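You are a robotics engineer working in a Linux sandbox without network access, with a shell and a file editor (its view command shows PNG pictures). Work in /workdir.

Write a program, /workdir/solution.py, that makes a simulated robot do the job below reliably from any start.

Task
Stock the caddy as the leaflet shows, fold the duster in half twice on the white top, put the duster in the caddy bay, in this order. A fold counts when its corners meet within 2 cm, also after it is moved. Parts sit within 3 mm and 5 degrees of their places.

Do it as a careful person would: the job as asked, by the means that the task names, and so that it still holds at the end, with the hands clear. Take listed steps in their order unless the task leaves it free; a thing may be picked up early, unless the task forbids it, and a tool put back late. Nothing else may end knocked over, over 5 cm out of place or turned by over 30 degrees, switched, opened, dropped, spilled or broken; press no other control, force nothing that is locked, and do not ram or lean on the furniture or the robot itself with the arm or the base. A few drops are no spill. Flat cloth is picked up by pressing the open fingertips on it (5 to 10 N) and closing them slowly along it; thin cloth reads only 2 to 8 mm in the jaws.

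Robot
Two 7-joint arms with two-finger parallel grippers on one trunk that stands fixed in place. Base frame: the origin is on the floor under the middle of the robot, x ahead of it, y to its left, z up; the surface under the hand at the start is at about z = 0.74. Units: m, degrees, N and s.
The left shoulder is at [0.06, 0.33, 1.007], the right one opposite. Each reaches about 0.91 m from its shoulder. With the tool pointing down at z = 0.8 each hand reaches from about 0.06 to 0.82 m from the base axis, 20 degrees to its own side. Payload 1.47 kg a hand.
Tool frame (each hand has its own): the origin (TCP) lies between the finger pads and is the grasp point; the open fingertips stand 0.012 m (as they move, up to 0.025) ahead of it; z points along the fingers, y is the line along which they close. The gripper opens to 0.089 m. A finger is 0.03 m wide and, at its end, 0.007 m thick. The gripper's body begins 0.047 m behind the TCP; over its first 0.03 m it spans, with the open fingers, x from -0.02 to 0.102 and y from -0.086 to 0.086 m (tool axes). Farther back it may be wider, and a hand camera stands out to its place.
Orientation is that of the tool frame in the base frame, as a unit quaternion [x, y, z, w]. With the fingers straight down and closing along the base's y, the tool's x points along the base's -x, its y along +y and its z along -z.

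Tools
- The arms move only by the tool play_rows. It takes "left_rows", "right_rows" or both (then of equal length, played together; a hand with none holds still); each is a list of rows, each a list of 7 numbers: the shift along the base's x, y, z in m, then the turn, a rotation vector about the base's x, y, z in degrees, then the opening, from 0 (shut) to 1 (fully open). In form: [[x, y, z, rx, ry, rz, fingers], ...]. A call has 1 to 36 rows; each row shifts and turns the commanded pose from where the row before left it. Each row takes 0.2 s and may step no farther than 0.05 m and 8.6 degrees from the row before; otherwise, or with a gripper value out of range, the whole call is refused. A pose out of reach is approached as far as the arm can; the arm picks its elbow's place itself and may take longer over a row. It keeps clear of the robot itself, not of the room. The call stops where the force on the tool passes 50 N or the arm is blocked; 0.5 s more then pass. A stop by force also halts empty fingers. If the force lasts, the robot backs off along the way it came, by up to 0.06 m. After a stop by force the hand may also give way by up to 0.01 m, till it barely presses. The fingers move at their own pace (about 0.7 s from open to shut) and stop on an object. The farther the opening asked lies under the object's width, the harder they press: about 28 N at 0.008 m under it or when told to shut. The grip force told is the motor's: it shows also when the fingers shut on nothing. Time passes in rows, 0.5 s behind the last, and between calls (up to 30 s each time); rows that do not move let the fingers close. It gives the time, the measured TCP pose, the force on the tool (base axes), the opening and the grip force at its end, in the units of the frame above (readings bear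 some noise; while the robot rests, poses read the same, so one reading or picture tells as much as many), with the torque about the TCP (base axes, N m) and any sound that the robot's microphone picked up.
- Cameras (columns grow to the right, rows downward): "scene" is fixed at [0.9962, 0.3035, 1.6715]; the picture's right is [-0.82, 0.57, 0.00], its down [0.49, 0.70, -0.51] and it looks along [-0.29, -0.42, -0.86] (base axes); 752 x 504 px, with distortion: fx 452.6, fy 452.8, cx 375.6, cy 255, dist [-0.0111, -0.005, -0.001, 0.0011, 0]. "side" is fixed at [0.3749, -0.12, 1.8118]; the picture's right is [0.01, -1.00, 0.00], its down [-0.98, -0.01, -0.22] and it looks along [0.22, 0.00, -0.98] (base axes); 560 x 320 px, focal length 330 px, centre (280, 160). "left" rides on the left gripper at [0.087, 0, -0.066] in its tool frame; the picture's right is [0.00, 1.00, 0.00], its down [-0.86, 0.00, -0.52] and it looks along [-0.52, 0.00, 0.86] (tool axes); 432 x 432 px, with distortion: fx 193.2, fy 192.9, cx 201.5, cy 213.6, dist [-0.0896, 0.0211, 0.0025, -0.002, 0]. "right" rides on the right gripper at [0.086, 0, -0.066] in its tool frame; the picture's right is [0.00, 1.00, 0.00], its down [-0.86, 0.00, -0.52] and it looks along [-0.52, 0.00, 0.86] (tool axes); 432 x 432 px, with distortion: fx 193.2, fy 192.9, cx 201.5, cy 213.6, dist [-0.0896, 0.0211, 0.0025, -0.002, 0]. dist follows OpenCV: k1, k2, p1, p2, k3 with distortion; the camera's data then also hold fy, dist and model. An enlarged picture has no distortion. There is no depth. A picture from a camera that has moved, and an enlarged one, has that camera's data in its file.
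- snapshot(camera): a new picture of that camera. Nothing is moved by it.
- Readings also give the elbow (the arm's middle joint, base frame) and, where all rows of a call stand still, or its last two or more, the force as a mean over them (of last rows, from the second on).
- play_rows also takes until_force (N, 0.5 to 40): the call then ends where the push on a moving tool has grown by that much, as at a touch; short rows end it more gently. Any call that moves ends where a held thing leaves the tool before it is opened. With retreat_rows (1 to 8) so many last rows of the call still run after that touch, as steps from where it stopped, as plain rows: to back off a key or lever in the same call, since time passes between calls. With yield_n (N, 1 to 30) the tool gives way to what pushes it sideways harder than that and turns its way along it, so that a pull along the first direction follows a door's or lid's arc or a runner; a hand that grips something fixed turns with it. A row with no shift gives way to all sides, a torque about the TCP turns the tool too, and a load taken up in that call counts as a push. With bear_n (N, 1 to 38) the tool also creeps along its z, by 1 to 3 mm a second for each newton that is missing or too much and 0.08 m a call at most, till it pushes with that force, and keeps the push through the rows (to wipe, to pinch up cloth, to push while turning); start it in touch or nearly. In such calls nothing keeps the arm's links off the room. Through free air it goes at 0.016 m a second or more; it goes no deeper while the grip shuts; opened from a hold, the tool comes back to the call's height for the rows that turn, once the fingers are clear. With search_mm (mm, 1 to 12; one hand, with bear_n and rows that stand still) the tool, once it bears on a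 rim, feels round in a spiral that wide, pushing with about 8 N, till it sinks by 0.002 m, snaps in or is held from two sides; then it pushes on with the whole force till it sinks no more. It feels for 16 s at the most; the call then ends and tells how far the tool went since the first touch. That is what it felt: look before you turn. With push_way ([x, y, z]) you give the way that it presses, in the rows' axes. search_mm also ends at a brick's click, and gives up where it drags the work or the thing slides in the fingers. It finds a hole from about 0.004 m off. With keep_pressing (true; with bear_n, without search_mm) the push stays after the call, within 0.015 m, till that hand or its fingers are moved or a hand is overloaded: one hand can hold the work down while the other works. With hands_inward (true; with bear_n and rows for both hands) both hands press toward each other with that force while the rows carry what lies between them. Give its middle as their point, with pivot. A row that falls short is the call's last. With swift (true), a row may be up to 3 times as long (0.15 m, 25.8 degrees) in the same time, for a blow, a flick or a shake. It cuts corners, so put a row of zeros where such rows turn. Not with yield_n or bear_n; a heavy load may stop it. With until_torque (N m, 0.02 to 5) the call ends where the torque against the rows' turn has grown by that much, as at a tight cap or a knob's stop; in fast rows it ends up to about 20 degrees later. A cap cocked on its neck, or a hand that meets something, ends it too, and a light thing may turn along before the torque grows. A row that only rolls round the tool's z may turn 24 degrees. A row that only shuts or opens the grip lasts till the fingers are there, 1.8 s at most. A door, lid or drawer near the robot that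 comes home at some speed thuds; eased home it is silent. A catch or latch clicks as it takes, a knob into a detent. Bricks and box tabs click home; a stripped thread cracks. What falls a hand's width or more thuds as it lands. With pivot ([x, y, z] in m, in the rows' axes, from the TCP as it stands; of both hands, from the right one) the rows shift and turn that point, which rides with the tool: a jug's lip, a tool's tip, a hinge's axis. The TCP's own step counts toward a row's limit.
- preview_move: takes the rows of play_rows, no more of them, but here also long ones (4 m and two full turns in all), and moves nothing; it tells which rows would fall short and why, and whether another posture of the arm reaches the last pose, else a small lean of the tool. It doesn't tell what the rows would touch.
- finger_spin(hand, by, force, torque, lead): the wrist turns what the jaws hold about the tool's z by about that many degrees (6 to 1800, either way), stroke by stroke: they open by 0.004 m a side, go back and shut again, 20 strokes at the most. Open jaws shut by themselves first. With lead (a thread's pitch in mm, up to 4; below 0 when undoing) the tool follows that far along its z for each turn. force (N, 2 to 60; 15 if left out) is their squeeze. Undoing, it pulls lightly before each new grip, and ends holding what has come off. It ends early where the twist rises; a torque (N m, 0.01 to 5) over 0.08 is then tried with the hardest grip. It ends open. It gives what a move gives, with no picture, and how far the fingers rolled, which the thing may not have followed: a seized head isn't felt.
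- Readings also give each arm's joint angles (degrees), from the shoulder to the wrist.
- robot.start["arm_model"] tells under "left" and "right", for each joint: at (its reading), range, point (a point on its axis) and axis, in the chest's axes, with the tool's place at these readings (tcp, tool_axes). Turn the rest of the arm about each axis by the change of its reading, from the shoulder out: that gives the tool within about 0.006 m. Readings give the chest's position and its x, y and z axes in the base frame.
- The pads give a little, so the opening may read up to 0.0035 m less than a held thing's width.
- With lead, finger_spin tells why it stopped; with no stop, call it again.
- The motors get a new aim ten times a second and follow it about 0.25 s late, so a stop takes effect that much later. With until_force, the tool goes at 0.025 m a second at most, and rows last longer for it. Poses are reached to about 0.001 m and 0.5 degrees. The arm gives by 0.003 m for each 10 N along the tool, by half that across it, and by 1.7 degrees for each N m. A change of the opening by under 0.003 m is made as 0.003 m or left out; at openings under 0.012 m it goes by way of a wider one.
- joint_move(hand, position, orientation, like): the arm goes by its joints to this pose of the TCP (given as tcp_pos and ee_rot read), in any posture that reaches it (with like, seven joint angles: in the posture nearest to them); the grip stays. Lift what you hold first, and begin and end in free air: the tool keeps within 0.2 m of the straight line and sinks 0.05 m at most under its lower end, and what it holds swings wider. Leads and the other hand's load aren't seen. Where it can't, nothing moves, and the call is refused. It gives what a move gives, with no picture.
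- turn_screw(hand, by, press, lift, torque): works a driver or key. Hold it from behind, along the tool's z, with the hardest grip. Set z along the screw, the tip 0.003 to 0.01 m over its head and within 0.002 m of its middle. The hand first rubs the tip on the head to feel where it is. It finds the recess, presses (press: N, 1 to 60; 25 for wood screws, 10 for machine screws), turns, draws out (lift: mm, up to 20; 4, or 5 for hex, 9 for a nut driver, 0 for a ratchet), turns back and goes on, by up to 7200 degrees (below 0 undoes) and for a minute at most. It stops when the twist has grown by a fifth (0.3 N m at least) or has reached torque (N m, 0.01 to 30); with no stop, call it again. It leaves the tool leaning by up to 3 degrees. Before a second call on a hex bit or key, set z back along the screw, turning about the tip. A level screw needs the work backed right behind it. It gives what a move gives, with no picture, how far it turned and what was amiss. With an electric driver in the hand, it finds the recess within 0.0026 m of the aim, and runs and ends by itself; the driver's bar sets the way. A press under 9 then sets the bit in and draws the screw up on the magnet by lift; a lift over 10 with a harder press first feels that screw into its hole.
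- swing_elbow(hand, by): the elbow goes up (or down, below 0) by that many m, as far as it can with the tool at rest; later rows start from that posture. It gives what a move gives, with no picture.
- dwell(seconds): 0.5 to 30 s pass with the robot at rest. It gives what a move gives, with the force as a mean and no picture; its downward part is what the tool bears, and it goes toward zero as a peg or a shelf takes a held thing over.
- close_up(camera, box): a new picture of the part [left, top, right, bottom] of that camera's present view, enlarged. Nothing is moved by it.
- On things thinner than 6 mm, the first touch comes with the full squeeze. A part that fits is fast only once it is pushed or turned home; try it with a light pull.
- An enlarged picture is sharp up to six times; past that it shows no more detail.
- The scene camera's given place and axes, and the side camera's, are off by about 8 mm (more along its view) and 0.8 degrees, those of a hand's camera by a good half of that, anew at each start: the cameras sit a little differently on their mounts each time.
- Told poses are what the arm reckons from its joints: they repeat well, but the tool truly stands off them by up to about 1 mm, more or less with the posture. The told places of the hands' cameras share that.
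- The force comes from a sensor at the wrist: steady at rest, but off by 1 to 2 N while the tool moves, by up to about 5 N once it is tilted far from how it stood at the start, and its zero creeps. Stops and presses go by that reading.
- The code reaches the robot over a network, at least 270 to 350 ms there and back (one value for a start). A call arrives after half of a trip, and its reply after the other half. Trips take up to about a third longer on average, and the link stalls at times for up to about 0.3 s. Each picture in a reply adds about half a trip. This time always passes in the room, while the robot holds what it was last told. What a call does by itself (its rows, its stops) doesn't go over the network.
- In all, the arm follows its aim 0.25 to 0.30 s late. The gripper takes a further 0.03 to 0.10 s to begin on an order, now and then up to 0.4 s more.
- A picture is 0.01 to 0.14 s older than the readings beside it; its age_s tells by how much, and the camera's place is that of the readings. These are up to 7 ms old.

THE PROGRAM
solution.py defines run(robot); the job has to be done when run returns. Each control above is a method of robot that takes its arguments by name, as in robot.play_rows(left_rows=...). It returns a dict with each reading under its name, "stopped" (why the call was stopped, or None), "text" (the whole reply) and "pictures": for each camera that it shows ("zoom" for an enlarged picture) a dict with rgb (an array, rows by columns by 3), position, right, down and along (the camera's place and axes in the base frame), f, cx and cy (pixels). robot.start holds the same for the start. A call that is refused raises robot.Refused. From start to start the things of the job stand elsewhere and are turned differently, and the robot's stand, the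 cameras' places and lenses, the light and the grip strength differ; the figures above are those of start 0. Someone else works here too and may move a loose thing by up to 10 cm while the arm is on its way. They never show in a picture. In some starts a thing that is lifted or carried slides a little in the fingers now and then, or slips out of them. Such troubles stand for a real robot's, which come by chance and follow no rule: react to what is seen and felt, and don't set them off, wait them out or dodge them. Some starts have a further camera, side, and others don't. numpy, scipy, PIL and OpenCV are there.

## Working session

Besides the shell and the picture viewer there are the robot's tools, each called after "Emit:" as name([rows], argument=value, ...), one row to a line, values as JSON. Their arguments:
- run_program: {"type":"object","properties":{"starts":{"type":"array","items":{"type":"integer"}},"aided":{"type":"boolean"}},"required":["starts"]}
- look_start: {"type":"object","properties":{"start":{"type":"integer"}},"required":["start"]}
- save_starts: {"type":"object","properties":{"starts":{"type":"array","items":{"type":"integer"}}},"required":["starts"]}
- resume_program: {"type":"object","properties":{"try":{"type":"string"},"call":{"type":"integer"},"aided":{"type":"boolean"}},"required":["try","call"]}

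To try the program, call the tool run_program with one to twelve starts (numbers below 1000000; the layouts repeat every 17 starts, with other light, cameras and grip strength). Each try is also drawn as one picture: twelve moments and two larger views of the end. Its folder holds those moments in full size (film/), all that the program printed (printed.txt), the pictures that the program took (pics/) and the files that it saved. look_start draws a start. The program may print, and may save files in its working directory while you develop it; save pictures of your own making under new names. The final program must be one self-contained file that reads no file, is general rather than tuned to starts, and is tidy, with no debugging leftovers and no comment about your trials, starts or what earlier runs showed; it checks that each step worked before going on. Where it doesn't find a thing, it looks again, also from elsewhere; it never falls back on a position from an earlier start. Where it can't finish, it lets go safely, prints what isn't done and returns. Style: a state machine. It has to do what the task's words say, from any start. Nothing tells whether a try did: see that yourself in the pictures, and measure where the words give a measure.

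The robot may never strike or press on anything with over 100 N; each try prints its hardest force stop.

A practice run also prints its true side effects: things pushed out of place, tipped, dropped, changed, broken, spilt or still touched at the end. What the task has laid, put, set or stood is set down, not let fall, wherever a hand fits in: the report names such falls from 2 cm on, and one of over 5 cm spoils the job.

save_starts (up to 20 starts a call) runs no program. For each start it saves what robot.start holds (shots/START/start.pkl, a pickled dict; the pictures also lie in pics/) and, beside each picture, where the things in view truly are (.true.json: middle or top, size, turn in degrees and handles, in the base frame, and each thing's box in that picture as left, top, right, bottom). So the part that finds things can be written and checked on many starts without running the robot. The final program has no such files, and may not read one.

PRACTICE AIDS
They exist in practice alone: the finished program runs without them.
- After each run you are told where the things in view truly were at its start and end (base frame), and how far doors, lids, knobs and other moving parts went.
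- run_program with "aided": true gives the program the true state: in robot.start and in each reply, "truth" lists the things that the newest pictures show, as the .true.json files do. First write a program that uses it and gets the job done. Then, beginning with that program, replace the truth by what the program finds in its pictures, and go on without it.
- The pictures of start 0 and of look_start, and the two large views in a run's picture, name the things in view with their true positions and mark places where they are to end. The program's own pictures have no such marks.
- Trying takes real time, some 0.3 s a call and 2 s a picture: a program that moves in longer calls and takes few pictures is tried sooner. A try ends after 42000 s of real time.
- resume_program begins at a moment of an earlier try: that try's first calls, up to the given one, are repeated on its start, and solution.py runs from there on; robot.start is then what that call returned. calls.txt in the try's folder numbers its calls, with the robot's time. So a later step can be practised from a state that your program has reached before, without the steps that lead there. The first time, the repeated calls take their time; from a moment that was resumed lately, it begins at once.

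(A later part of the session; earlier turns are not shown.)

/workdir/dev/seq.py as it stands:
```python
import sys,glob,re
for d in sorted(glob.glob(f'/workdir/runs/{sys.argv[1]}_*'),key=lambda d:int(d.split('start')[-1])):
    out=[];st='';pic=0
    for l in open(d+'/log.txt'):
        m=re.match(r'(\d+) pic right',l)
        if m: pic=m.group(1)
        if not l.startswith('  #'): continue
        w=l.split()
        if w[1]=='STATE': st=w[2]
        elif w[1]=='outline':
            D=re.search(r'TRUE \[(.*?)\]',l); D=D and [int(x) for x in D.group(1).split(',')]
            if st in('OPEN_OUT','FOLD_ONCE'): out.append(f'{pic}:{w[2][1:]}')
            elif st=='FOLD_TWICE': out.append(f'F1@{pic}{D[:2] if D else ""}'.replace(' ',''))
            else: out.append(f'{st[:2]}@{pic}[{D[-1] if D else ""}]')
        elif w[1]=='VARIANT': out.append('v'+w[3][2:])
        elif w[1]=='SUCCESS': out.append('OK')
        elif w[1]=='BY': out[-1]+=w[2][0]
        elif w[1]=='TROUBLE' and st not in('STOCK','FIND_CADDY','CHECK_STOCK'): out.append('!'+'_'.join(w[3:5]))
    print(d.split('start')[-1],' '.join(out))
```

```bash
cd /workdir/dev; cat fold.py
```

```text
# ---------------------------------------------------------------- handling the duster

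PINCH_AHEAD = 0.022
ONE_LAYER, TWO_LAYERS = 0.0014, 0.0032


class Pair:
    """Both hands as one body, placed by the point midway between their fingertips, a yaw and a forward lean."""

    def __init__(self, rig):
        self.rig = rig
        left, right = self.tips()
        self.middle, self.half = (left + right) / 2, math.dist(left[:2], right[:2]) / 2
        self.yaw, self.lean = bearing_of(left - right) - 90, 0.0
        self.axes = {side: turn([0, 0, -self.yaw]) @ rig.axes(side) for side in SIDES}

    def tips(self):
        return [self.rig.pos(side) + PINCH_AHEAD * self.rig.axes(side)[:, 2] for side in SIDES]

    def splay(self, left, right):
        """From the next move on, the cameras face outward and the fingers lean inward by these angles."""
        self.axes = {"left": tool_axes(90, -left), "right": tool_axes(-90, -right)}

    def upright(self):
        """From the next move on, the fingers point straight down but for the pair's lean, with the cameras not facing inward."""
        for side, out in OUTWARD.items():
            outward = 90 + wrap(out * bearing_of(self.axes[side][:, 0]) - 90)
            self.axes[side] = tool_axes(out * np.clip(outward, 0, 90))

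    def pose(self, side, middle, yaw, lean):
        axes = turn([0, 0, yaw]) @ turn([0, -lean, 0]) @ self.axes[side]
        return middle + OUTWARD[side] * self.half * heading(yaw + 90) - PINCH_AHEAD * axes[:, 2], axes

    def go(self, *way, **options):
        """Goes through (middle, yaw, lean) waypoints, turning in small steps so that the hands keep their distance."""
        steps = []
        for middle, yaw, lean in way:
            count = max(1, math.ceil(abs(yaw - self.yaw) / 8))
            steps += zip(*(np.linspace(a, b, count + 1)[1:] for a, b in ((self.middle, middle), (self.yaw, yaw), (self.lean, lean))))
            self.middle, self.yaw, self.lean = middle, yaw, lean
        return self.rig.move(**{side: [self.pose(side, *step) for step in steps] for side in SIDES}, **options)

    def carry(self, *way, **options):
        stopped = self.go(*way, **options)
        if min(self.rig.gap(side) for side in SIDES) < 0.001:
            raise Slip("the duster slipped out of the fingers")
        if stopped and stopped != SHORT:
            raise Trouble("the hands were stopped on their way")

    def stretch(self, half):
        """Parts the hands until the cloth between them is just taut."""
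        self.half = half
        self.go((self.middle, self.yaw, self.lean), until_force=2)
        self.half = math.dist(*self.tips()) / 2 - 0.004


class Folder:
    """Opens the duster out, folds it and puts it in the bay."""

    def __init__(self, bench):
        self.bench, self.rig = bench, bench.rig
        self.main = bench.hand
        self.other = "left" if self.main == "right" else "right"
        self.out = OUTWARD[self.other]
        self.square_on = -math.degrees(math.atan(bench.front[1]))
        self.centre = bench.caddy.origin[1] + 0.395 * self.out
        self.seen_at = self.centre + 0.1 * self.out
        self.disturbed, self.dice = False, np.random.default_rng(0)

    def place(self, depth, aside, height):
        """A point by its distance behind the top's edge, from the work's centre line away from the caddy, and over the top."""
        y = self.centre + aside * self.out
        return np.array([self.bench.front[0] + self.bench.front[1] * y + depth, y, self.bench.top + height])

    def holds(self, side):
        return self.rig.asked[side] < 0.001 < self.rig.gap(side)

    def view(self, depth, y):
        eye = at_height(self.place(depth, (y - self.centre) * self.out, 0), self.bench.top + 0.34)
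        corners = at_height(eye, self.bench.top) + [[0.33, 0.27, 0], [-0.12, -0.27, 0]]
        return self.bench.look_down(eye, 0, corners)

    def seen_from(self):
        """The y at which the camera is as nearly over the duster as it gets beside the other hand."""
        return self.out * min(self.seen_at * self.out, self.centre * self.out + 0.12)

    def look(self, thickness=0.003):
        """The duster's outline, from more places if the first view does not show all of it."""
        views = []
        for depth, y in ((0.05, self.seen_from()), (0.16, self.centre + 0.12 * self.out), (0.0, self.centre - 0.1 * self.out),
                         (0.1, self.bench.caddy.origin[1])):
            views.append(self.view(depth, y))
            outline = Outline(views, self.bench.top + thickness)
            if outline.area and outline.whole:
                break
        if not outline.area:
            raise Trouble("the duster was not found")
        note("outline", round(outline.area / SQUARE ** 2, 2), outline.whole, outline.middle[:2])
        self.seen_at = outline.middle[1]
        return outline

    def look_closer(self, outline):
        """Adds a view from above the duster's far side, which trims off what only seems to be covered by raised folds."""
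        view = self.view(min(self.bench.inland(outline.rim).max() - 0.04, 0.26), self.seen_from())
        closer = Outline(outline.views + [view], outline.level)
        return closer if closer.area else outline

    def touch_pose(self, place, yaw, lean, gap):
        """The pose in which the open fingertips stand on the top around a place."""
        axes = tool_axes(yaw, lean)
        corner = -0.014 * np.clip(lean / 11.5, -1, 1)
        return at_height(place, self.bench.top) - axes @ [corner, 0, tip_length(gap)], axes

    def reach(self, side, place, yaw, leans=(0, 8, -8, 16, -16, 25, -25, 35, -35)):
        """A pinch at this place as (place, yaw, lean), as upright as the arm allows. None if it cannot be made."""
        if place is None or self.bench.inland(place) < 0.012:
            return None
        if self.bench.caddy.distance(place) < 0.045 and not self.bench.caddy.in_bay(place, 0.05):
            return None
        for lean in leans:
            tcp, axes = self.touch_pose(place, yaw, lean, 0.05)
            if min(self.rig.slack(side, tcp + up * UP, axes) for up in (0, 0.09)) > 0.004:
                return place, yaw, lean
        return None

    def hover(self, side, spot, gap):
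        """Brings the open fingers over a spot. A hand that has to turn far does so well to its own side."""
        tcp, axes = self.touch_pose(*spot, gap)
        if abs(spot[1]) > 125:
            beside = tcp + [-0.03, 0.14 * OUTWARD[side], 0.12]
            self.bench.travel(beside, tool_axes(100 * np.sign(spot[1])), gap, side)
            self.bench.travel(beside - [0, 0.05 * OUTWARD[side], 0.03], axes, gap, side)
        self.bench.travel(tcp + 0.08 * UP, axes, gap, side)

    def pinch(self, outline, spots, gap, flat=True, thickness=ONE_LAYER):
        """Presses the open fingertips on the cloth and closes them along it; a hand that misses tries again, wider."""
        rig = self.rig
        if self.main in spots:
            self.hover(self.main, spots[self.main], gap)
        else:
            self.bench.park(self.main)
        if self.other in spots:
            self.hover(self.other, spots[self.other], gap)
        for side, spot in spots.items():
            agreement = outline.agreement(rig.look(side), spot[0])
            note("pinch", side, spot[0][:2], spot[1], spot[2], agreement)
            if agreement < (0.85 if flat else 0.6):
                raise Trouble("the duster was no longer where it had been seen")
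        for wider in (0.0, 0.008, 0.016):
            if wider:
                rig.move(**{side: [(rig.pos(side) + 0.012 * UP, None, gap + wider)] for side in spots}, least=3)
                places = {side: outline.foothold(place, heading(yaw + 90), gap + wider, 0.006) for side, (place, yaw, _) in spots.items()}
                spots = {side: spot if places[side] is None else (places[side], *spot[1:]) for side, spot in spots.items()}
            poses = {side: self.touch_pose(*spot, gap + wider) for side, spot in spots.items()}
            way = {side: [(tcp + 0.008 * UP, axes)] for side, (tcp, axes) in poses.items()}
            if rig.move(**way, speed=0.1, **({} if flat else dict(until_force=7))):
                for side in spots:
                    rig.go(side, *way[side], until_force=7)
            rig.move(**{side: [(None,)] for side in spots}, least=3, bear_n=8, push_way=DOWN)
            with contextlib.suppress(Slip):
                rig.move(**{side: [(None, None, 0.0)] for side in spots}, least=5, settle=2, bear_n=8, push_way=DOWN)
                rig.move(**{side: [(rig.pos(side) + 0.008 * UP,)] for side in spots}, settle=2)
            note("gaps", [rig.gap(side) for side in spots])
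            spots = {side: spot for side, spot in spots.items() if rig.gap(side) < thickness}
            if not spots:
                self.disturbed = True
                return
        raise Trouble("the fingers did not get hold of the duster")

    def release(self, sides, gap, back=0.0):
        """Opens the fingers, draws them back along their length and parks the hands."""
        rig = self.rig
        rig.move(**{side: [(None, None, gap)] for side in sides}, least=4)
        clear = {side: rig.pos(side) - back * rig.axes(side)[:, 2] for side in sides}
        rig.move(**{side: [(p,), (p + 0.08 * UP,)] for side, p in clear.items()}, speed=0.09)
        for side in sides:
            self.bench.park(side)

    def put_down(self):
        """Sets down whatever is held of the duster, on the free part of the top, and clears the hands away."""
        rig, holding = self.rig, [side for side in SIDES if self.holds(side)]
        for side in SIDES:
            if side not in holding:
                self.bench.rise(side, 0.12)
                self.bench.park(side)
        if holding:
            tips = np.mean([rig.pos(side) + PINCH_AHEAD * rig.axes(side)[:, 2] for side in holding], axis=0)
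            aside = 0.08 + 0.08 * self.out * np.mean([OUTWARD[side] for side in holding])
            way = at_height(tips, self.bench.top + 0.3), self.place(0.13, aside - 0.15 / len(holding), 0.39), self.place(0.15, aside, 0.06)
            with contextlib.suppress(Slip):
                if self.disturbed:
                    rig.move(**{side: [(rig.pos(side) + point - tips,) for point in way] for side in holding}, speed=0.12)
                    rig.move(**{side: [(rig.pos(side) - 0.04 * UP,)] for side in holding}, until_force=4)
            self.release(holding, 0.04)

    def tip_spots(self, outline, side, tip):
        """The ways in which a hand can pinch a tip, as (merit, spot), the best first."""
        found = []
        for yaw in OUTWARD[side] * np.arange(-60, 121, 15):
            closing = heading(yaw + 90)
            spot = self.reach(side, outline.foothold(tip.point, closing, 0.046, 0.006), yaw)
            if spot:
                deepest = max(math.dist(tip.point, spot[0] + s * closing) for s in (0.023, -0.023))
                found.append((tip.merit - 8 * max(deepest - 0.055, 0) - 0.3 * max(0.7 - abs(closing @ tip.way), 0)
                              - 0.002 * abs(spot[2]) - 0.0005 * abs(yaw - 50 * OUTWARD[side]), spot))
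        return sorted(found, key=lambda way: -way[0])

    def hands_fit(self, *poses):
        """Whether two hands and their wrists keep clear of each other."""
        hands = [tcp + hand_points(0.06) @ axes.T for tcp, axes in poses]
        wrists = [tcp - np.linspace(0.1, 0.25, 4)[:, None] * axes[:, 2] for tcp, axes in poses]
        return all(np.linalg.norm(a[:, None] - b, axis=-1).min() > room for (a, b), room in ((hands, 0.05), (wrists, 0.15)))

    def tips_of(self, outline, whim):
        """The outline's tips; `whim` brings chance into their merits, so that a failed choice is not repeated for ever."""
        tips = [tip._replace(merit=tip.merit + whim * self.dice.normal()) for tip in outline.tips()]
        note("tips", [(t.point[:2].round(3).tolist(), round(float(t.merit), 2)) for t in tips])
        return tips

    def pair_spots(self, outline, whim):
        """Pinches on two clean tips that lie about as far apart as two corners do, or None."""
        tips = self.tips_of(outline, whim)
        ways = [[(tip, *way) for tip in tips for way in self.tip_spots(outline, side, tip)[:5] if way[0] > 0.62] for side in SIDES]
        pairs = [(merit_a + merit_b, left, right) for (a, merit_a, left), (b, merit_b, right) in itertools.product(*ways)
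                 if 0.17 < math.dist(a.point, b.point) < 1.1 * SQUARE and unit(left[0] - right[0])[1] > 0.35]
        for _, *spots in sorted(pairs, key=lambda pair: -pair[0]):
            if self.hands_fit(*(self.touch_pose(*spot, 0.05) for spot in spots)):
                return dict(zip(SIDES, spots))
        return None

    def draw_out(self, outline, whim):
        """Lets the duster hang by one tip and draws it out along the top, away from the caddy. Gives the holding hand."""
        rig, tips = self.rig, self.tips_of(outline, whim) + [Tip(outline.middle, heading(90), -1.0)]
        ways = sorted(((merit - 0.5 * (side == self.main), side, spot) for side in SIDES for tip in tips
                       for merit, spot in self.tip_spots(outline, side, tip)[:1]), key=lambda way: -way[0])
        if not ways:
            raise Trouble("the duster lies out of reach")
        _, side, spot = ways[0]
        self.pinch(outline, {side: spot}, 0.046, flat=False)
        if rig.gap(side) > TWO_LAYERS and len(ways) > 1 and ways[1][0] > 0.5:
            self.release([side], 0.046)
            _, side, spot = ways[1]
            self.pinch(outline, {side: spot}, 0.046, flat=False)
        end, lean = (self.place(0.15, 0.32, 0.04), 10) if side == self.other else (self.place(0.15, 0.12, 0.04), 35)
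        lifted, high = rig.pos(side) + 0.16 * UP, tool_axes(self.square_on, 45)
        rig.go(side, (lifted, tool_axes(rig.azimuth(side, lifted), 30)), (self.place(0.11, -0.13, 0.45), high), speed=0.16, settle=3)
        rig.go(side, (end + [0, -0.06 * self.out, 0.025], tool_axes(rig.azimuth(side, end), lean)), (end,), speed=0.13)
        self.seen_at = self.centre + 0.06 * self.out
        if not self.holds(side):
            raise Slip("the duster slipped out of the fingers")
        return side

    def take_second_tip(self, whim):
        """With one tip held and the rest drawn out, pinches a tip at the side; the farthest is the opposite corner."""
        outline = Outline([self.view(0.05, self.seen_at)], self.bench.top + 0.006)
        if not outline.area:
            raise Trouble("the duster was not found")
        holding = self.rig.pos(self.other), self.rig.axes(self.other)
        held = at_height(holding[0], 0.0)
        tail = max(outline.rim, key=lambda point: math.dist(point, held))
        note("tail", tail[:2], math.dist(tail, held))
        opposite = np.interp(math.dist(tail, held), (0.29, 0.35), (0.0, 0.7))
        ways = [(merit - opposite * (math.dist(tip.point, tail) < 0.06) - 3 * max(0.24 - math.dist(tip.point, held), 0), spot)
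                for tip in self.tips_of(outline, whim) if math.dist(tip.point, held) > 0.17
                for merit, spot in self.tip_spots(outline, self.main, tip)]
        for _, spot in sorted(ways, key=lambda way: -way[0]):
            if self.hands_fit(holding, self.touch_pose(*spot, 0.05)):
                return self.pinch(outline, {self.main: spot}, 0.046, flat=False)
        raise Trouble("no second tip of the duster could be reached")

    def edge_spots(self, outline, edge, depth, inset):
        """Pinches for both hands at the ends of a line that runs `depth` within an edge. None if out of reach."""
        along = edge.along * np.sign(edge.along[1])
        middle = edge.middle + depth * edge.inward
        low, high = outline.span(middle, along)
        spots = {"left": self.reach("left", middle + (high - inset) * along, bearing_of(along)),
                 "right": self.reach("right", middle + (low + inset) * along, bearing_of(-along))}
        return spots if all(spots.values()) and along[1] > 0.3 else None

    def lay_flat(self, shift, depth):
        """Hangs the duster from both hands before the top's edge and draws it over that edge, that far onto the top."""
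        pair, yaw = Pair(self.rig), self.square_on
        pair.half = max(pair.half - 0.012, 0.08)
        pair.carry((pair.middle + 0.05 * UP, pair.yaw, 0), speed=0.12)
        pair.upright()
        pair.carry((self.place(0.076, shift / 2, 0.375), yaw, 45), speed=0.15)
        pair.stretch(0.24)
        note("stretched", pair.half * 2)
        aside = pair.half - 0.16 + shift
        pair.carry((self.place(-0.035, aside, 0.32), yaw, 30), (self.place(-0.042, aside, 0.16), yaw, 10), speed=0.13)
        pair.carry((self.place(0.088, aside, 0.068), yaw, 10), (self.place(depth - 0.007, aside, 0.024), yaw, 25),
                   (self.place(depth, aside, 0.014), yaw, 25), speed=0.1)
        self.release(SIDES, 0.04)
        self.seen_at = self.place(0, aside, 0)[1]

    def fold(self, end, yaw, layers, loop=0.0):
        """Lifts the pinched middle line, so that the halves hang together, and lays them down backward to a place."""
        pair = Pair(self.rig)
        pair.half -= 0.001
        lifted = at_height(pair.middle - 0.02 * heading(yaw), self.bench.top + 0.185)
        pair.carry((pair.middle + 0.03 * UP, pair.yaw, 0), (lifted, pair.yaw, 0 if layers > 2 else 20), speed=0.08)
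        note("lifted")
        rest = 0.014 + 0.0015 * layers
        way = (0.255, 0.18), (0.24, 0.165 - loop), (0.145, 0.135 - loop), (0.03, rest + 0.016), (0.0, rest)
        way = [(end + ahead * heading(yaw) + height * UP, yaw, 50) for ahead, height in way]
        pair.carry(way[0], speed=0.08, spin=25, settle=3)
        note("hanging")
        pair.carry(*way[1:], speed=0.08)
        self.release(SIDES, 0.016 + 0.002 * layers, 0.06)
        self.seen_at = end[1]

    def cross_spots(self, box):
        """Pinches at both ends of the halved duster's short middle line, one hand behind the other."""
        way = heading(box.yaw)
        near, far = self.other, self.main
        spots = {near: self.reach(near, box.middle - (box.size[0] / 2 - 0.015) * way, box.yaw + 180 * self.out, (-25,)),
                 far: self.reach(far, box.middle + (box.size[0] / 2 - 0.02) * way, box.yaw, (0, 4, 8, 12, 16, 20))}
        return spots if all(spots.values()) else None

    def shove(self, outline, box, yaw, twist, shift):
        """Presses the open fingertips on the folded duster and turns and slides it on the top."""
        rig, side, gap = self.rig, self.main, 0.08
        spot = self.reach(side, box.middle, yaw, (0,))
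        if not spot:
            raise Trouble("the folded duster lies out of reach")
        self.hover(side, spot, gap)
        if outline.agreement(rig.look(side), box.middle) < 0.85:
            raise Trouble("the duster was no longer where it had been seen")
        rig.go(side, (self.touch_pose(*spot, gap)[0] + 0.01 * UP,), speed=0.1)
        rig.go(side, (None,), least=3, bear_n=5, push_way=DOWN)
        self.disturbed, start = True, rig.pos(side)
        way = [(start + t * shift, tool_axes(yaw + t * twist)) for t in (0.5, 1.0)]
        stopped = rig.go(side, *way, speed=0.05, spin=25, bear_n=5, push_way=DOWN)
        rig.go(side, (rig.pos(side) + 0.015 * UP, None, FULL_GAP), (rig.pos(side) + 0.09 * UP,))
        if stopped:
            raise Trouble("the duster could not be shifted")

    def take_overhang(self, box):
        """Takes the edges that stand out over the top's edge by their faces, with both hands. Gives the pair."""
        rig, yaw = self.rig, self.square_on
        aside = (box.middle[1] - self.centre) * self.out
        for side in SIDES:
            self.bench.park(side)
        pair = Pair(rig)
        pair.splay(*(20, 12)[::self.out])
        rig.move(**{side: [(None, None, 0.07)] for side in SIDES})
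        pair.half, pair.yaw = 0.13, yaw
        pair.go((self.place(-0.02, aside, 0.15), yaw, 60))
        pair.half = 0.065
        if pair.go((self.place(-0.026, aside, 0.07), yaw, 65), speed=0.12):
            raise Trouble("the hands did not get to the top's edge")
        pair.go((self.place(-0.026, aside, 0.002), yaw, 65), (self.place(-0.008, aside, 0.003), yaw, 65), speed=0.08)
        self.disturbed = True
        rig.move(**{side: [(None, None, 0.0)] for side in SIDES}, least=6, settle=2)
        note("gaps", [rig.gap(side) for side in SIDES])
        if min(rig.gap(side) for side in SIDES) < TWO_LAYERS:
            self.disturbed = False
            raise Trouble("the fingers did not get hold of all layers")
        pair.carry((self.place(0.003, aside, 0.04), yaw, 65), (self.place(0.083, aside, 0.14), yaw, 65),
                   (self.place(0.12, aside, 0.2), yaw, 65), speed=0.08)
        return pair

    def lay_in_bay(self, pair):
        """Carries the hanging duster over the bay and lays it in from the far wall toward the near one."""
        caddy = self.bench.caddy

        def over_bay(ahead, height, lean):
            return caddy.world([Caddy.BAY_MIDDLE + ahead, 0.01 * self.out, height - Caddy.BLOCK]), caddy.yaw, lean

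        pair.splay(*(32, 3)[::self.out])
        pair.carry(over_bay(0.06, 0.2, 65), speed=0.1, settle=2)
        note("over bay")
        pair.carry(over_bay(0.06, 0.145, 65), over_bay(-0.018, 0.055, 48), over_bay(-0.047, 0.027, 28), speed=0.06)
        self.release(SIDES, 0.022, 0.06)
        self.seen_at = caddy.origin[1]
```

```bash
cd /workdir/dev; cat main.py; cat rig.py
```

```text
# ---------------------------------------------------------------- the job

class State(enum.Enum):
    FIND_CADDY = enum.auto()
    STOCK = enum.auto()
    CHECK_STOCK = enum.auto()
    OPEN_OUT = enum.auto()
    FOLD_ONCE = enum.auto()
    FOLD_TWICE = enum.auto()
    TURN_ROUND = enum.auto()
    STOW = enum.auto()
    CHECK_BAY = enum.auto()
    DONE = enum.auto()


STOCKING = (State.FIND_CADDY, State.STOCK, State.CHECK_STOCK)
PLACES = [(kind, index) for kind in KINDS for index in kind.seats]


class Job:
    """The state machine. Each state looks whether the step before has worked, acts, and names the next state."""

    SETBACKS, OPENINGS = 16, 30
    WHOLE, FLAP, OVERHANG = SQUARE - 0.014, 0.06, 0.034

    def __init__(self, robot):
        self.rig = Rig(robot)
        self.bench = Bench(self.rig)
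        self.stocker, self.folder = Stocker(self.bench), None
        self.state = State.FIND_CADDY
        self.setbacks, self.openings, self.repeats, self.lays, self.by_edge = 0, 0, 0, 0, False

    def run(self):
        while self.state is not State.DONE and self.setbacks < self.SETBACKS and self.openings < self.OPENINGS:
            note("STATE", self.state.name, self.rig.state["time_s"])
            try:
                following = getattr(self, self.state.name.lower())()
            except (Trouble, self.rig.robot.Refused) as trouble:
                print(f"{self.state.name}: {trouble}")
                note("TROUBLE", trouble)
                following = self.recover()
            self.repeats = self.repeats + 1 if following is self.state else 0
            self.state = following
        self.finish()

    def recover(self):
        """Frees the hands after a step that failed, and names the state to go on from."""
        self.setbacks += 1
        with contextlib.suppress(Trouble, self.rig.robot.Refused):
            self.free_hands()
            if self.state in STOCKING and self.bench.front:
                self.bench.relocate_caddy()
                self.bench.survey(False)
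        if self.state in STOCKING or not (self.folder.disturbed or self.repeats > 1):
            return self.state
        return State.OPEN_OUT

    def free_hands(self):
        if self.folder:
            self.folder.put_down()
        elif self.stocker.holds():
            self.stocker.put_aside()
        elif self.stocker.held:
            self.stocker.let_go()

    def finish(self):
        with contextlib.suppress(Trouble, self.rig.robot.Refused):
            self.free_hands()
            for side in SIDES:
                self.bench.rise(side, 0.14)
                self.bench.park(side)
        missing = len(PLACES) - len(self.bench.seated)
        if missing:
            print(f"Not done: {missing} of the caddy's places are not stocked.")
        if self.state is not State.DONE:
            print("Not done: the duster is not folded twice and in the bay.")
        elif not missing:
            print("Done: the caddy is stocked and the duster lies folded in its bay.")

    def find_caddy(self):
        self.bench.find_caddy()
        self.bench.calibrate()
        self.bench.survey(False)
        return State.STOCK

    def stock(self):
        empty = [place for place in PLACES if place not in self.bench.seated]
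        if not empty:
            return State.CHECK_STOCK
        kind, index = empty[0]
        part = self.stocker.choose(kind)
        if part is None:
            self.setbacks += 1
            self.bench.survey(True)
        elif not part.lying and self.stocker.pick(part):
            self.stocker.place(index)
        else:
            self.setbacks += 0.5
            if part.lying:
                self.stocker.right(part)
            self.bench.survey(False)
        return State.STOCK

    def check_stock(self):
        self.stocker.check()
        if len(self.bench.seated) < len(PLACES):
            self.setbacks += 1
            self.bench.survey(True)
            return State.STOCK
        self.folder, self.setbacks = Folder(self.bench), 0
        return State.OPEN_OUT

    def look(self, thickness=0.003):
        self.folder.disturbed = False
        return self.folder.look(thickness)

    def open_out(self, outline=None):
        """Lays the duster out by a whole edge if one lies free, else by two of its tips."""
        folder, outline = self.folder, outline or self.look()
        self.openings, self.lays = self.openings + 1, self.lays + 1
        share, whim = outline.area / SQUARE ** 2, min(0.02 * self.openings, 0.2)
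        edges = [edge for edge in outline.full_edges() if edge.length > self.WHOLE or not self.by_edge]
        edges = sorted(edges, key=lambda edge: (edge.length < self.WHOLE, edge.middle[0])) if share > 0.57 and self.lays < 6 else []
        self.by_edge = False
        for spots in filter(None, (folder.edge_spots(outline, edge, self.FLAP, 0.008) for edge in edges)):
            note("BY EDGE")
            folder.pinch(outline, spots, 0.044)
            folder.lay_flat(0.0, SQUARE - self.FLAP - 0.015)
            self.by_edge = True
            return State.FOLD_ONCE
        outline = folder.look_closer(outline)
        spots = share > 0.45 and self.lays < 2 and folder.pair_spots(outline, whim)
        if spots:
            note("BY PAIR")
            folder.pinch(outline, spots, 0.046, flat=False)
        else:
            note("BY DRAW")
            self.lays = 0
            if folder.draw_out(outline, whim) == folder.main:
                folder.release([folder.main], 0.05)
                return State.OPEN_OUT
            folder.take_second_tip(whim)
        folder.lay_flat(0.1, 0.29)
        return State.FOLD_ONCE

    def fold_once(self):
        folder, outline = self.folder, self.look()
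        for edge in outline.full_edges():
            spans = np.array([outline.span(edge.middle + depth * edge.inward, edge.along) for depth in (0.02, 0.1, 0.17, 0.21)])
            note("edge", bearing_of(edge.inward), edge.length, spans.round(3).tolist())
            spots = folder.edge_spots(outline, edge, SQUARE / 2, 0.01)
            square = edge.length > self.WHOLE and outline.crisp(edge) and np.abs(np.abs(spans) - SQUARE / 2).max() < 0.018
            if spots and self.by_edge and edge.inward[0] > 0.95 and square:
                self.by_edge = False
                folder.pinch(outline, spots, 0.044)
                folder.fold(folder.place(0.08, 0.01, 0.0), folder.square_on - 18 * folder.out, 2)
                return State.FOLD_TWICE
        return self.open_out(outline)

    def folded(self, outline, width, droop=0.0):
        """The outline's box if it is that of a neatly folded duster of this width, else None."""
        box = outline.box()
        note("box", box.middle[:2], box.yaw, box.size, box.outer, box.lack)
        excess = box.outer - [SQUARE / 2, width]
        return box if excess.max() < 0.02 and (box.size - [SQUARE / 2 - droop, width]).min() > -0.009 and box.lack < 0.02 else None

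    def fold_twice(self):
        folder, outline = self.folder, self.look()
        box = self.folded(outline, SQUARE)
        spots = box and box.size[0] < SQUARE / 2 + 0.006 and folder.cross_spots(box)
        if not spots:
            return self.open_out(outline)
        gap = variant('gap2', [0.036, 0.05, 0.064, 0.078])
        folder.pinch(outline, spots, gap, thickness=TWO_LAYERS)
        folder.fold(folder.place(0.05, -0.04, 0.0), folder.square_on, 4, (gap - 0.05) / 2)
        return State.TURN_ROUND

    def turn_round(self):
        """Turns the folded duster so that its open edges face the robot."""
        folder, outline = self.folder, self.look(0.006)
        box = self.folded(outline, SQUARE / 2)
        if not box:
            return self.open_out(outline)
        folder.shove(outline, box, 90 * folder.out, folder.square_on - box.yaw - 181 * folder.out, np.zeros(3))
        return State.STOW

    def stow(self):
        """Slides the open edges out over the top's edge, takes the duster by them and lays it in the bay."""
        folder, outline = self.folder, self.look(0.006)
        box = self.folded(outline, SQUARE / 2, 0.012)
        if not box or self.repeats > 5:
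            return self.open_out(outline)
        goal = folder.place(SQUARE / 2 + 0.003 - self.OVERHANG - box.size[0] / 2, -0.04, 0.0)
        shift = goal - at_height(box.middle, self.bench.top)
        twist = folder.square_on - box.yaw
        if abs(shift[0]) > 0.005 or abs(shift[1]) > 0.03 or abs(twist) > 4:
            folder.shove(outline, box, box.yaw, twist, shift)
            return State.STOW
        folder.lay_in_bay(folder.take_overhang(box))
        return State.CHECK_BAY

    def check_bay(self):
        outline = self.look(Caddy.FLOOR + 0.006)
        if self.folded(outline, SQUARE / 2, 0.01) and self.bench.caddy.in_bay(outline.rim, -0.003).all():
            return State.DONE
        return self.open_out(outline)


def run(robot):
    Job(robot).run()


# ---------------------------------------------------------------- the robot

SHORT = "fell short"


class Trouble(Exception):
    """A step did not work out."""


class Slip(Trouble):
    """What the fingers held has left them."""


class Rig:
    """The two arms and their cameras, moved by poses instead of rows."""

    def __init__(self, robot):
        self.robot = robot
        self.state = dict(robot.start)
        self.asked = {s: FULL_GAP for s in SIDES}
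        self.lens = {s: dict(robot.start["pictures"][s]) for s in SIDES}
        self.white = {s: None for s in SIDES}
        self.mount = {s: np.zeros(6) for s in SIDES}
        model = robot.start["arm_model"]
        chest = np.array(robot.start["chest position"]), np.array(robot.start["chest axes"])
        self.shoulder = {s: chest[0] + np.array(model[s]["point"][0]) @ chest[1] for s in SIDES}
        self.bias = {s: tool_pose(self.lens[s])[0] - self.state[s + "_tcp_pos"] for s in SIDES}

    def call(self, name, **arguments):
        reply = getattr(self.robot, name)(**arguments)
        self.state.update(reply)
        return reply

    def pos(self, side):
        return self.bias[side] + self.state[side + "_tcp_pos"]

    def axes(self, side):
        return Rotation.from_quat(self.state[side + "_ee_rot"]).as_matrix()

    def force(self, side):
        return np.array(self.state[side + "_force"], float)

    def gap(self, side):
        return self.state[side + "_finger_gap"]

    def azimuth(self, side, point):
        return bearing_of(np.asarray(point)[:2] - self.shoulder[side][:2])

    def slack(self, side, tcp, axes):
        """By how much the arm is longer than this pose needs."""
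        wrist = tcp - 0.247 * axes[:, 2] - self.shoulder[side]
        along = wrist @ axes[:, 2]
        return 0.646 - math.hypot(np.linalg.norm(wrist - along * axes[:, 2]) - 0.076, along)

    def move(self, speed=0.22, spin=40.0, least=1, settle=0, left=None, right=None, **options):
        """Plays straight legs through (position, axes, gap) waypoints; None keeps a value. Gives why it stopped."""
        legs, goals = {}, {}
        for side, way in (("left", left), ("right", right)):
            if way is not None:
                poses = [(self.pos(side), self.axes(side), self.asked[side])]
                for point in way:
                    point = tuple(point) + (None,) * (3 - len(point))
                    poses.append(tuple(old if new is None else new for old, new in zip(poses[-1], point)))
                goals[side] = poses[-1]
                legs[side] = [(np.asarray(b[0], float) - a[0], turn_between(a[1], b[1]), a[2], b[2])
                              for a, b in zip(poses, poses[1:])]
        counts = [max(least, *(math.ceil(max(np.linalg.norm(shift) / speed, np.linalg.norm(twist) / spin) / 0.2)
                               for shift, twist, _, _ in both)) for both in zip(*legs.values())]
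        holding = any(self.gap(s) - self.asked[s] > 0.0018 and goals[s][2] <= self.asked[s] + 1e-6 for s in goals)
        rows = {}
        for side, way in legs.items():
            rows[side] = [[*map(float, shift / n), *map(float, twist / n),
                           float(np.clip((a + (b - a) * (i + 1) / n) / FULL_GAP, 0, 1))]
                          for (shift, twist, a, b), n in zip(way, counts) for i in range(n)]
            rows[side] += [[0.0] * 6 + rows[side][-1][6:]] * settle
        for i in range(0, sum(counts) + settle, 36):
            reply = self.call("play_rows", **{s + "_rows": r[i:i + 36] for s, r in rows.items()}, **options)
            for side in rows:
                self.asked[side] = rows[side][i:i + 36][-1][6] * FULL_GAP
            if "left the tool" in (reply["stopped"] or ""):
                if holding:
                    raise Slip("something slipped out of the fingers")
                return self.move(speed, spin, least, settle, **{s: [goal] for s, goal in goals.items()}, **options)
            if reply["stopped"]:
                return reply["stopped"]
        for side, (tcp, axes, _) in goals.items():
            off = np.linalg.norm(self.pos(side) - tcp), np.linalg.norm(turn_between(self.axes(side), axes))
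            if "bear_n" not in options and (off[0] > 0.005 or off[1] > 2.5):
                return SHORT
        return None

    def go(self, side, *way, **options):
        return self.move(**{side: way}, **options)

    def grip(self, side, gap, rows=1):
        return self.go(side, (None, None, gap), least=rows, settle=1)

    def swing(self, side, tcp, axes):
        """Goes to a pose in free air by the joints, ending with the elbow up and a little outward."""
        inward = self.azimuth(side, tcp) * (-1 if side == "left" else 1)
        like = [inward + 35, 15, -40, 115, 25, 45, -15]
        try:
            self.call("joint_move", hand=side, position=[float(v) for v in tcp], like=like,
                      orientation=Rotation.from_matrix(axes).as_quat().tolist())
        except self.robot.Refused:
            self.go(side, (tcp, axes))

    def flipped(self, side):
        """Whether the wrist has bent over backward, which shortens the arm's reach."""
        joints = self.state[side + "_joint angles"]
        return joints[5] < 0 or abs(joints[4]) > 140

    def travel(self, side, tcp, axes, gap, safe):
        """A straight move through free air; an awkward posture is first mended at the height `safe`."""
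        if not self.flipped(side):
            stopped = self.go(side, (tcp, axes, gap))
            if stopped and (stopped != SHORT or "other arm" in self.state["text"]):
                raise Trouble("the hand's way was not free")
            if not stopped and not self.flipped(side):
                return
        here = self.pos(side)
        self.go(side, (at_height(here, max(here[2], safe)),))
        self.swing(side, at_height(tcp, max(tcp[2], safe)), axes)
        if self.go(side, (tcp, axes, gap)):
            raise Trouble("a pose was not reached")

    def look(self, side, at=None):
        """A picture by a hand's camera, enlarged to just hold the points `at`."""
        if at is None:
            picture = self.call("snapshot", camera=side)["pictures"][side]
        else:
            R = self.axes(side)
            right, down, along = (R @ CAMERA_AXES).T
            lens = dict(self.lens[side], position=self.pos(side) + R @ CAMERA_AT, right=right, down=down, along=along)
            size = np.array(lens["rgb"].shape[1::-1])
            px = np.clip(View(lens, 0.0, np.ones(3), self.mount[side]).project(np.reshape(at, (-1, 3))), 0, size)
            half = np.clip(np.ptp(px, axis=0).max() / 2 + 4, size.min() / 12, size.min() * 0.4)
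            middle = np.clip((px.min(0) + px.max(0)) / 2, half, size - half)
            box = [int(v) for v in (*(middle - half), *(middle + half))]
            picture = self.call("close_up", camera=side, box=box)["pictures"]["zoom"]
        view = View(picture, self.gap(side), self.white[side], self.mount[side])
        self.white[side] = view.white
        tcp, axes = tool_pose(picture)
        self.state[side + "_tcp_pos"] = tcp - self.bias[side]
        self.state[side + "_ee_rot"] = Rotation.from_matrix(axes).as_quat()
        return view


def eye_pose(eye, yaw, lean=LEAN):
    """The tool pose that puts the camera at `eye`."""
    axes = tool_axes(yaw, lean)
    return np.asarray(eye, float) - axes @ CAMERA_AT, axes


def aim_pose(target, distance, yaw, lean=LEAN):
    """The tool pose that shows `target` a little above the picture's middle, clear of the fingers."""
    camera = tool_axes(yaw, lean) @ CAMERA_AXES
    return eye_pose(target - distance * unit(camera[:, 2] - 0.25 * camera[:, 1]), yaw, lean)


def around(point, radius):
    return np.asarray(point, float) + radius * spokes(8)


@functools.lru_cache(None)
def hand_points(gap):
    """Points on the fingers, their links, the gripper's body and the camera, in the tool's axes."""
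    tip = tip_length(gap)
    profile = [(0, 0), (0.007, 0), (0.007, 0.012), (0.013, 0.013), (0.013, 0.026), (0.015, 0.04), (0.03, 0.055),
               (0.046, 0.07), (0, 0.02)]
    points = [(x, s * (gap / 2 + out), tip - back) for out, back in profile for s in (1, -1)
              for x in np.linspace(-0.015, 0.015, 5)]
    body = [(-0.024, -0.041, 0.05), (0.03, -0.041, 0.05), (0.102, -0.047, 0.025), (-0.06, -0.085, 0.04), (-0.06, -0.12, 0.04)]
    return np.array(points + [(x, y, z) for x, z, half in body for y in np.linspace(-half, half, 7)])
```

```bash
cd /workdir/dev; python3 seq.py 043; cat fe.py t7.py r1.py dbg.py
```

```text
4 201:.21D 232:.59P 254:.85E !duster_slipped 277:.18D 308:.58P 330:.78E 350:.76E 370:.76E 390:.77E 410:.78 F1@429[5,6] v078 TU@450[29] ST@460[30] ST@469[30] CH@485[121]D 500:.25D 531:.34D 571:.81E 591:.76E 611:.78 F1@630[8,8] v064 TU@651[118]D 682:.69E 707:.52D 738:.56P
6 201:.21D 232:.54D 263:.41D 294:.25D 325:.66D 356:.36D 396:.68E 423:.76 F1@442[40,142] v05 TU@468[61] ST@477[60] ST@486[62] CH@502[162]D 533:.28D 564:.46D 595:.54P 620:.46D 651:.67D 682:.7D 713:.82E 733:.76E 753:.76E 773:.77E
12 184:.21D 215:.75P 242:.72E 262:.64E 282:.74E 302:.75 F1@321[44,162] v078 TU@342[99] ST@351[96] ST@360[102] CH@376[110] OK 378:.26D 409:.2D 445:.45D 476:.42D 507:.45D 538:.74E 558:.76 F1@577[19,156] v078 TU@598[121]D 638:.3D 678:.44D 709:.51D 740:.65E 760:.78D !slipped_out 773:.17D
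13 187:.21D 218:.65E 240:.77 F1@259[2,7] v036 TU@285[35] ST@294[35]D 334:.27D 365:.8E 385:.77 F1@404[5,10] v078 TU@425[32]D 456:.42D 487:.51D 518:.85E 538:.78 F1@557[7,9] v078 TU@578[31] ST@588[34] ST@596[31] ST@604[34] CH@620[31] OK 622:.28D 637:.26D 677:.35D 722:.45D 753:.33D 784:.53D 815:.47D 846:.8E 866:.76E
14 209:.21D 240:.59D 271:.42D 302:.33D 333:.67E 358:.78 F1@377[6,8] v036 TU@403[30] ST@412[30]D 443:.51P 465:.78E 485:.77E 505:.76 F1@524[26,164] v05 TU@550[77] ST@558[70] ST@567[70] CH@583[64] OK 585:.25D 600:.18D 631:.44D 662:.34D 693:.34D 724:.38D 760:.38D 791:.57E 811:.75 F1@830[47,153] v078 TU@861[152]D
15 193:.21D 224:.43D 255:.73E 275:.77E 295:.74 F1@314[158,158] v064 TU@345[190]D 376:.35D 407:.54D 438:.43D 469:.53D 500:.39D 531:.71E 551:.76 F1@570[18,44] v036 !duster_was F1@581[18,44] v078 !duster_was F1@592[18,44] v036 !duster_was 603:.51D 643:.43D 674:.64E 694:.76 F1@713[3,36] v05 TU@739[85] ST@748[81]D 773:.24D 804:.43D 844:.38D
16 218:.21D 249:.47D !slipped_out 283:.25D 314:.46P 336:.36D 376:.96E 396:.74D 427:.6D 458:.51D 489:.3D 520:.81E 540:.76E 560:.76 F1@579[20,159] v064 TU@600[114]D 631:.62P 653:.82E 673:.76E 693:.77E 713:.75E
21 189:.21D 220:.44D 251:.68E 276:.79 F1@295[100,147] v036 !fingers_did F1@321[102,147]D 361:.61D 392:.44D 423:.64D 454:.33D 485:.71E 505:.7D 536:.66E 556:.72D 587:.51P !slipped_out 607:.24D 638:.47D 678:.63E 698:.53D 734:.68E
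23 193:.21D 224:.82E 249:.78 F1@268[3,5] v05 TU@294[38] ST@303[37] ST@312[36] ST@320[38] CH@336[53] OK 338:.27D 354:.23D 385:.3D 416:.61E 436:.51D 467:.4D 507:.8E 527:.76 F1@546[18,142] v078 TU@567[80] ST@576[73] ST@585[73] ST@593[73] ST@601[73] ST@609[73] ST@617[73] ST@625[73]D 656:.22D 687:.44D 718:.61E 740:.67D 771:.46D 802:.59E 822:.76E 846:.84E
25 179:.21D 210:.85E 230:.77 F1@249[3,9] v036 TU@275[30] ST@285[29]D 325:.71D 356:.78E 376:.77 F1@395[4,20] v036 TU@426[37] ST@436[37] ST@445[38] CH@461[36] OK 463:.29D 478:.24D 509:.35D 540:.54D 571:.71E 591:.73E 611:.7D 655:.94E 675:.79E 695:.65E 715:.5D 755:.46D 786:.4D
26 220:.21D 251:.81E 271:.67E 291:.76 F1@310[7,14] v036 TU@341[147]D 372:.58D 403:.58P 425:.61D 456:.38D 487:.79E 507:.75E 527:.77E 547:.77E 567:.76 F1@586[2,17] v05 TU@607[29] ST@616[29] ST@625[25] !fingers_did ST@637[25] !fingers_did 649:.24D 680:.47P 702:.78E 722:.76E 742:.84 F1@761[67,108]E 781:.6D
28 240:.21D 271:.44D 302:.6E 324:.77 F1@348[41,161] v05 !fingers_did F1@374[43,163]D 414:.79E 434:.65D 474:.5D 505:.57P 527:.76D 558:.81E 578:.76E 598:.78 F1@617[6,11] v05 TU@643[52] ST@652[52] ST@661[46] ST@669[43] CH@685[43] OK 687:.28D 702:.26D 733:.74E 753:.67D 784:.5P 806:.42D 837:.45D
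import sys,glob,re,pickle,numpy as np,itertools,ast
for d in sorted(glob.glob(f'/workdir/runs/{sys.argv[1]}_*'),key=lambda d:int(d.split('start')[-1])):
    st='';pic=0
    for l in open(d+'/log.txt'):
        m=re.match(r'(\d+) pic right',l)
        if m: pic=int(m.group(1))
        if not l.startswith('  #'): continue
        w=l.split(); c=None
        if w[1]=='STATE': st=w[2]
        elif w[1] in('lifted','hanging') and 'TRUE' in l: c=np.array(ast.literal_eval(l[l.index('[['):])); tag=st[5:8]+w[1][:4]
        elif w[1]=='outline' and st in('FOLD_TWICE','TURN_ROUND','CHECK_BAY'):
            c=np.array([x for x in pickle.load(open(f'{d}/c/m{pic:03d}.pkl','rb'))['truth'] if x['name']=='duster'][0]['own_corners']); tag=f'{st[:6]}{pic}'
        if c is not None and (len(sys.argv)<3 or re.search(sys.argv[2],tag)):
            if tag[:3]=='ONC' or tag[:6]=='FOLD_T':
                c=c[np.argsort(-c[:,1])]; a,b=sorted(c[:2],key=lambda p:p[0]),sorted(c[2:],key=lambda p:p[0])
                s=' '.join(str(np.round(1e3*(p-[0,0,.74])).astype(int).tolist()) for p in a+b)
            else: s=str(np.round(1e3*(c-[*c.mean(0)[:2],.74])).astype(int).tolist())
            print(d.split('start')[-1],tag,s.replace(', ',','))
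exec(open('/workdir/dev/off.py').read())
# t7 cols px run:n ... : crops of plan views round the duster with true corners
ims=[]; n=int(sys.argv[1]); px=int(sys.argv[2])
for a in sys.argv[3:]:
  for k in a.split(':')[1].split(','):
    run=a.split(':')[0]; vs=[pic(run,int(x)) for x in k.split('+')]; o=Outline(vs,0.743)
    d=[x for x in vs[0].meta.get('truth') or [] if x['name']=='duster']; c=np.array(d[0]['own_corners']) if d else np.zeros((0,3))
    lo,hi=o.rim.min(0),o.rim.max(0); m=(lo+hi)/2; h=max((hi-lo).max()/2+0.025,0.11)
    pl=Plan(m-h,m+h,2*h/px); im=np.stack([pl.mean(vs,0.743,lambda w:w.rgb[:,:,j])[0] for j in (2,1,0)],-1)[::-1,::-1]
    im=np.clip((im-60)*1.35+40,0,255).astype(np.uint8)[:px,:px].copy()
    P=lambda p: (int(pl.shape[1]-1-pl.cell(p)[1]),int(pl.shape[0]-1-pl.cell(p)[0]))
    for q in c: cv2.circle(im,P(q),3,(255,0,0) if q[2]>0.7415 else (0,0,255),-1)
    if os.environ.get('TIPS'):
        for t in o.tips(): cv2.putText(im,'%.0f'%(t.merit*100),P(t.point+0.012*t.way+[-0.004,0.01,0]),0,0.4,(0,0,200),1)
        for e in o.full_edges(): cv2.line(im,P(e.middle-e.along*e.length/2),P(e.middle+e.along*e.length/2),(0,130,0),1)
    cv2.putText(im,'%s:%s'%(run.split('start')[-1],k),(3,12),0,0.45,(200,0,0),1); ims.append(im)
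while len(ims)%n: ims.append(ims[0]*0)
cv2.imwrite('/workdir/v/a.png',np.vstack([np.hstack(ims[i:i+n]) for i in range(0,len(ims),n)]))

_note = note
def note(*a):
    if a and a[0] in ('lifted', 'hanging', 'over bay', 'stretched', 'outline', 'tail') and DBG.get('truth'):
        rig = DBG['rig']
        if a[0] in ('lifted', 'hanging', 'over bay', 'stretched'):
            rig.call('snapshot', camera='scene')
        d = duster()
        if d:
            c = np.array(d['own_corners']); D = sorted(round(1e3 * math.dist(p, q)) for p, q in itertools.combinations(c, 2))
            a = a + ('TRUE', D) + ((np.round(c, 3).tolist(),) if a[0] != 'outline' else ())
    _note(*a)
_init = Folder.__init__
def init(self, bench):
    _init(self, bench); self.dice = np.random.default_rng(int(bench.rig.lens['right']['rgb'].sum()) + int(bench.rig.state['time_s']))
Folder.__init__ = init
import random
def variant(name, values):
    v = random.SystemRandom().choice(values); note('VARIANT', name, v); return v
_check_bay = Job.check_bay
def check_bay(self):
    nxt = _check_bay(self)
    if nxt is State.DONE:
        note('SUCCESS'); print('in bay', self.rig.state['time_s'])
        if AGAIN and self.openings < self.OPENINGS - 3: self.lays = 9; return State.OPEN_OUT
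    return nxt
Job.check_bay = check_bay
def run(robot):
    import glob
    job = Job.__new__(Job)
    if robot.start.get('time_s', 0) > 1:
        start, first, state = RESUME
        DBG['first'] = first
        rig, b = resumed(robot, start); DBG['cloth'] = False; DBG['rig'] = rig
        b.front = (0.4965, 0.0)
        job.rig, job.bench, job.stocker, job.folder = rig, b, Stocker(b), Folder(b)
        job.state = State[state]; job.setbacks = job.openings = job.repeats = job.lays = 0; job.by_edge = False
    else:
        job = Job(robot)
    job.OPENINGS = LIMIT
    try:
        job.run()
    except Exception:
        note(traceback.format_exc()); print('CRASH')


import pickle, os, traceback
np.set_printoptions(precision=4, suppress=True, linewidth=250)
T0 = time.time()
LOG = open('log.txt', 'a')
DBG = dict(pic=0, call=0, truth=None, rig=None)
def note(*a):
    print('  #', *[round(float(x), 4) if isinstance(x, (float, np.floating)) else x for x in a], file=LOG, flush=True)
def duster():
    for t in DBG['truth'] or []:
        if t['name'] == 'duster':
            return t
_call, _look = Rig.call, Rig.look
def call(self, name, **kw):
    DBG['rig'] = self
    try:
        r = _call(self, name, **kw)
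    except Exception as e:
        print('REFUSED', name, e, file=LOG, flush=True); DBG['call'] += 1
        raise
    DBG['call'] += 1
    if r.get('truth'): DBG['truth'] = r['truth']
    if r.get('pictures'):
        DBG['pic'] = DBG['call']
        p = dict(list(r['pictures'].values())[0]); os.makedirs('c', exist_ok=True)
        cv2.imwrite('c/%03d.png' % DBG['pic'], p.pop('rgb')[:, :, ::-1], [cv2.IMWRITE_PNG_COMPRESSION, 1]); pickle.dump(p, open('c/%03d.pkl' % DBG['pic'], 'wb'))
    else:
        s = self.state
        hs = [h for h in SIDES if h + '_rows' in kw or kw.get('hand') == h] or SIDES
        ex = [l[:170] for l in r['text'].split('\n') if not l.startswith(('time_s', 'left_', 'right_', 'chest', 'stops so far')) and 'joints allow' not in l and 'changed by as much' not in l]
        print(DBG['call'], name[:5], 't%s/%.0f' % (s['time_s'], time.time() - T0), *['|%s%s F%s g%.1f/%.0f J%s' % (h[0], self.pos(h), self.force(h), 1e3 * self.gap(h), s[h + '_grasp_force'], np.round(s[h + '_joint angles']).astype(int).tolist()) for h in hs], 'TOUCH' if 'changed by as much' in r['text'] else '', ex or '', file=LOG, flush=True)
    return r
def look(self, side, at=None):
    v = _look(self, side, at)
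    pickle.dump(dict(gap=v.gap, white=v.white, mount=self.mount[side], side=side, truth=DBG['truth'], state={k: x for k, x in self.state.items() if k not in ('pictures', 'arm_model', 'text')}), open('c/m%03d.pkl' % DBG['pic'], 'wb'))
    d = duster()
    print(DBG['call'], 'pic', side, (d['own_corners'], d['lies_open']) if d and DBG.get('cloth') else '', file=LOG, flush=True)
    return v
Rig.call, Rig.look = call, look
def scene(rig, cam='scene', box=None):
    rig.call('close_up', camera=cam, box=box) if box else rig.call('snapshot', camera=cam)
    d = duster()
    print(DBG['call'], 'pic', cam, (d['own_corners'], d['lies_open']) if d else '', file=LOG, flush=True)
```

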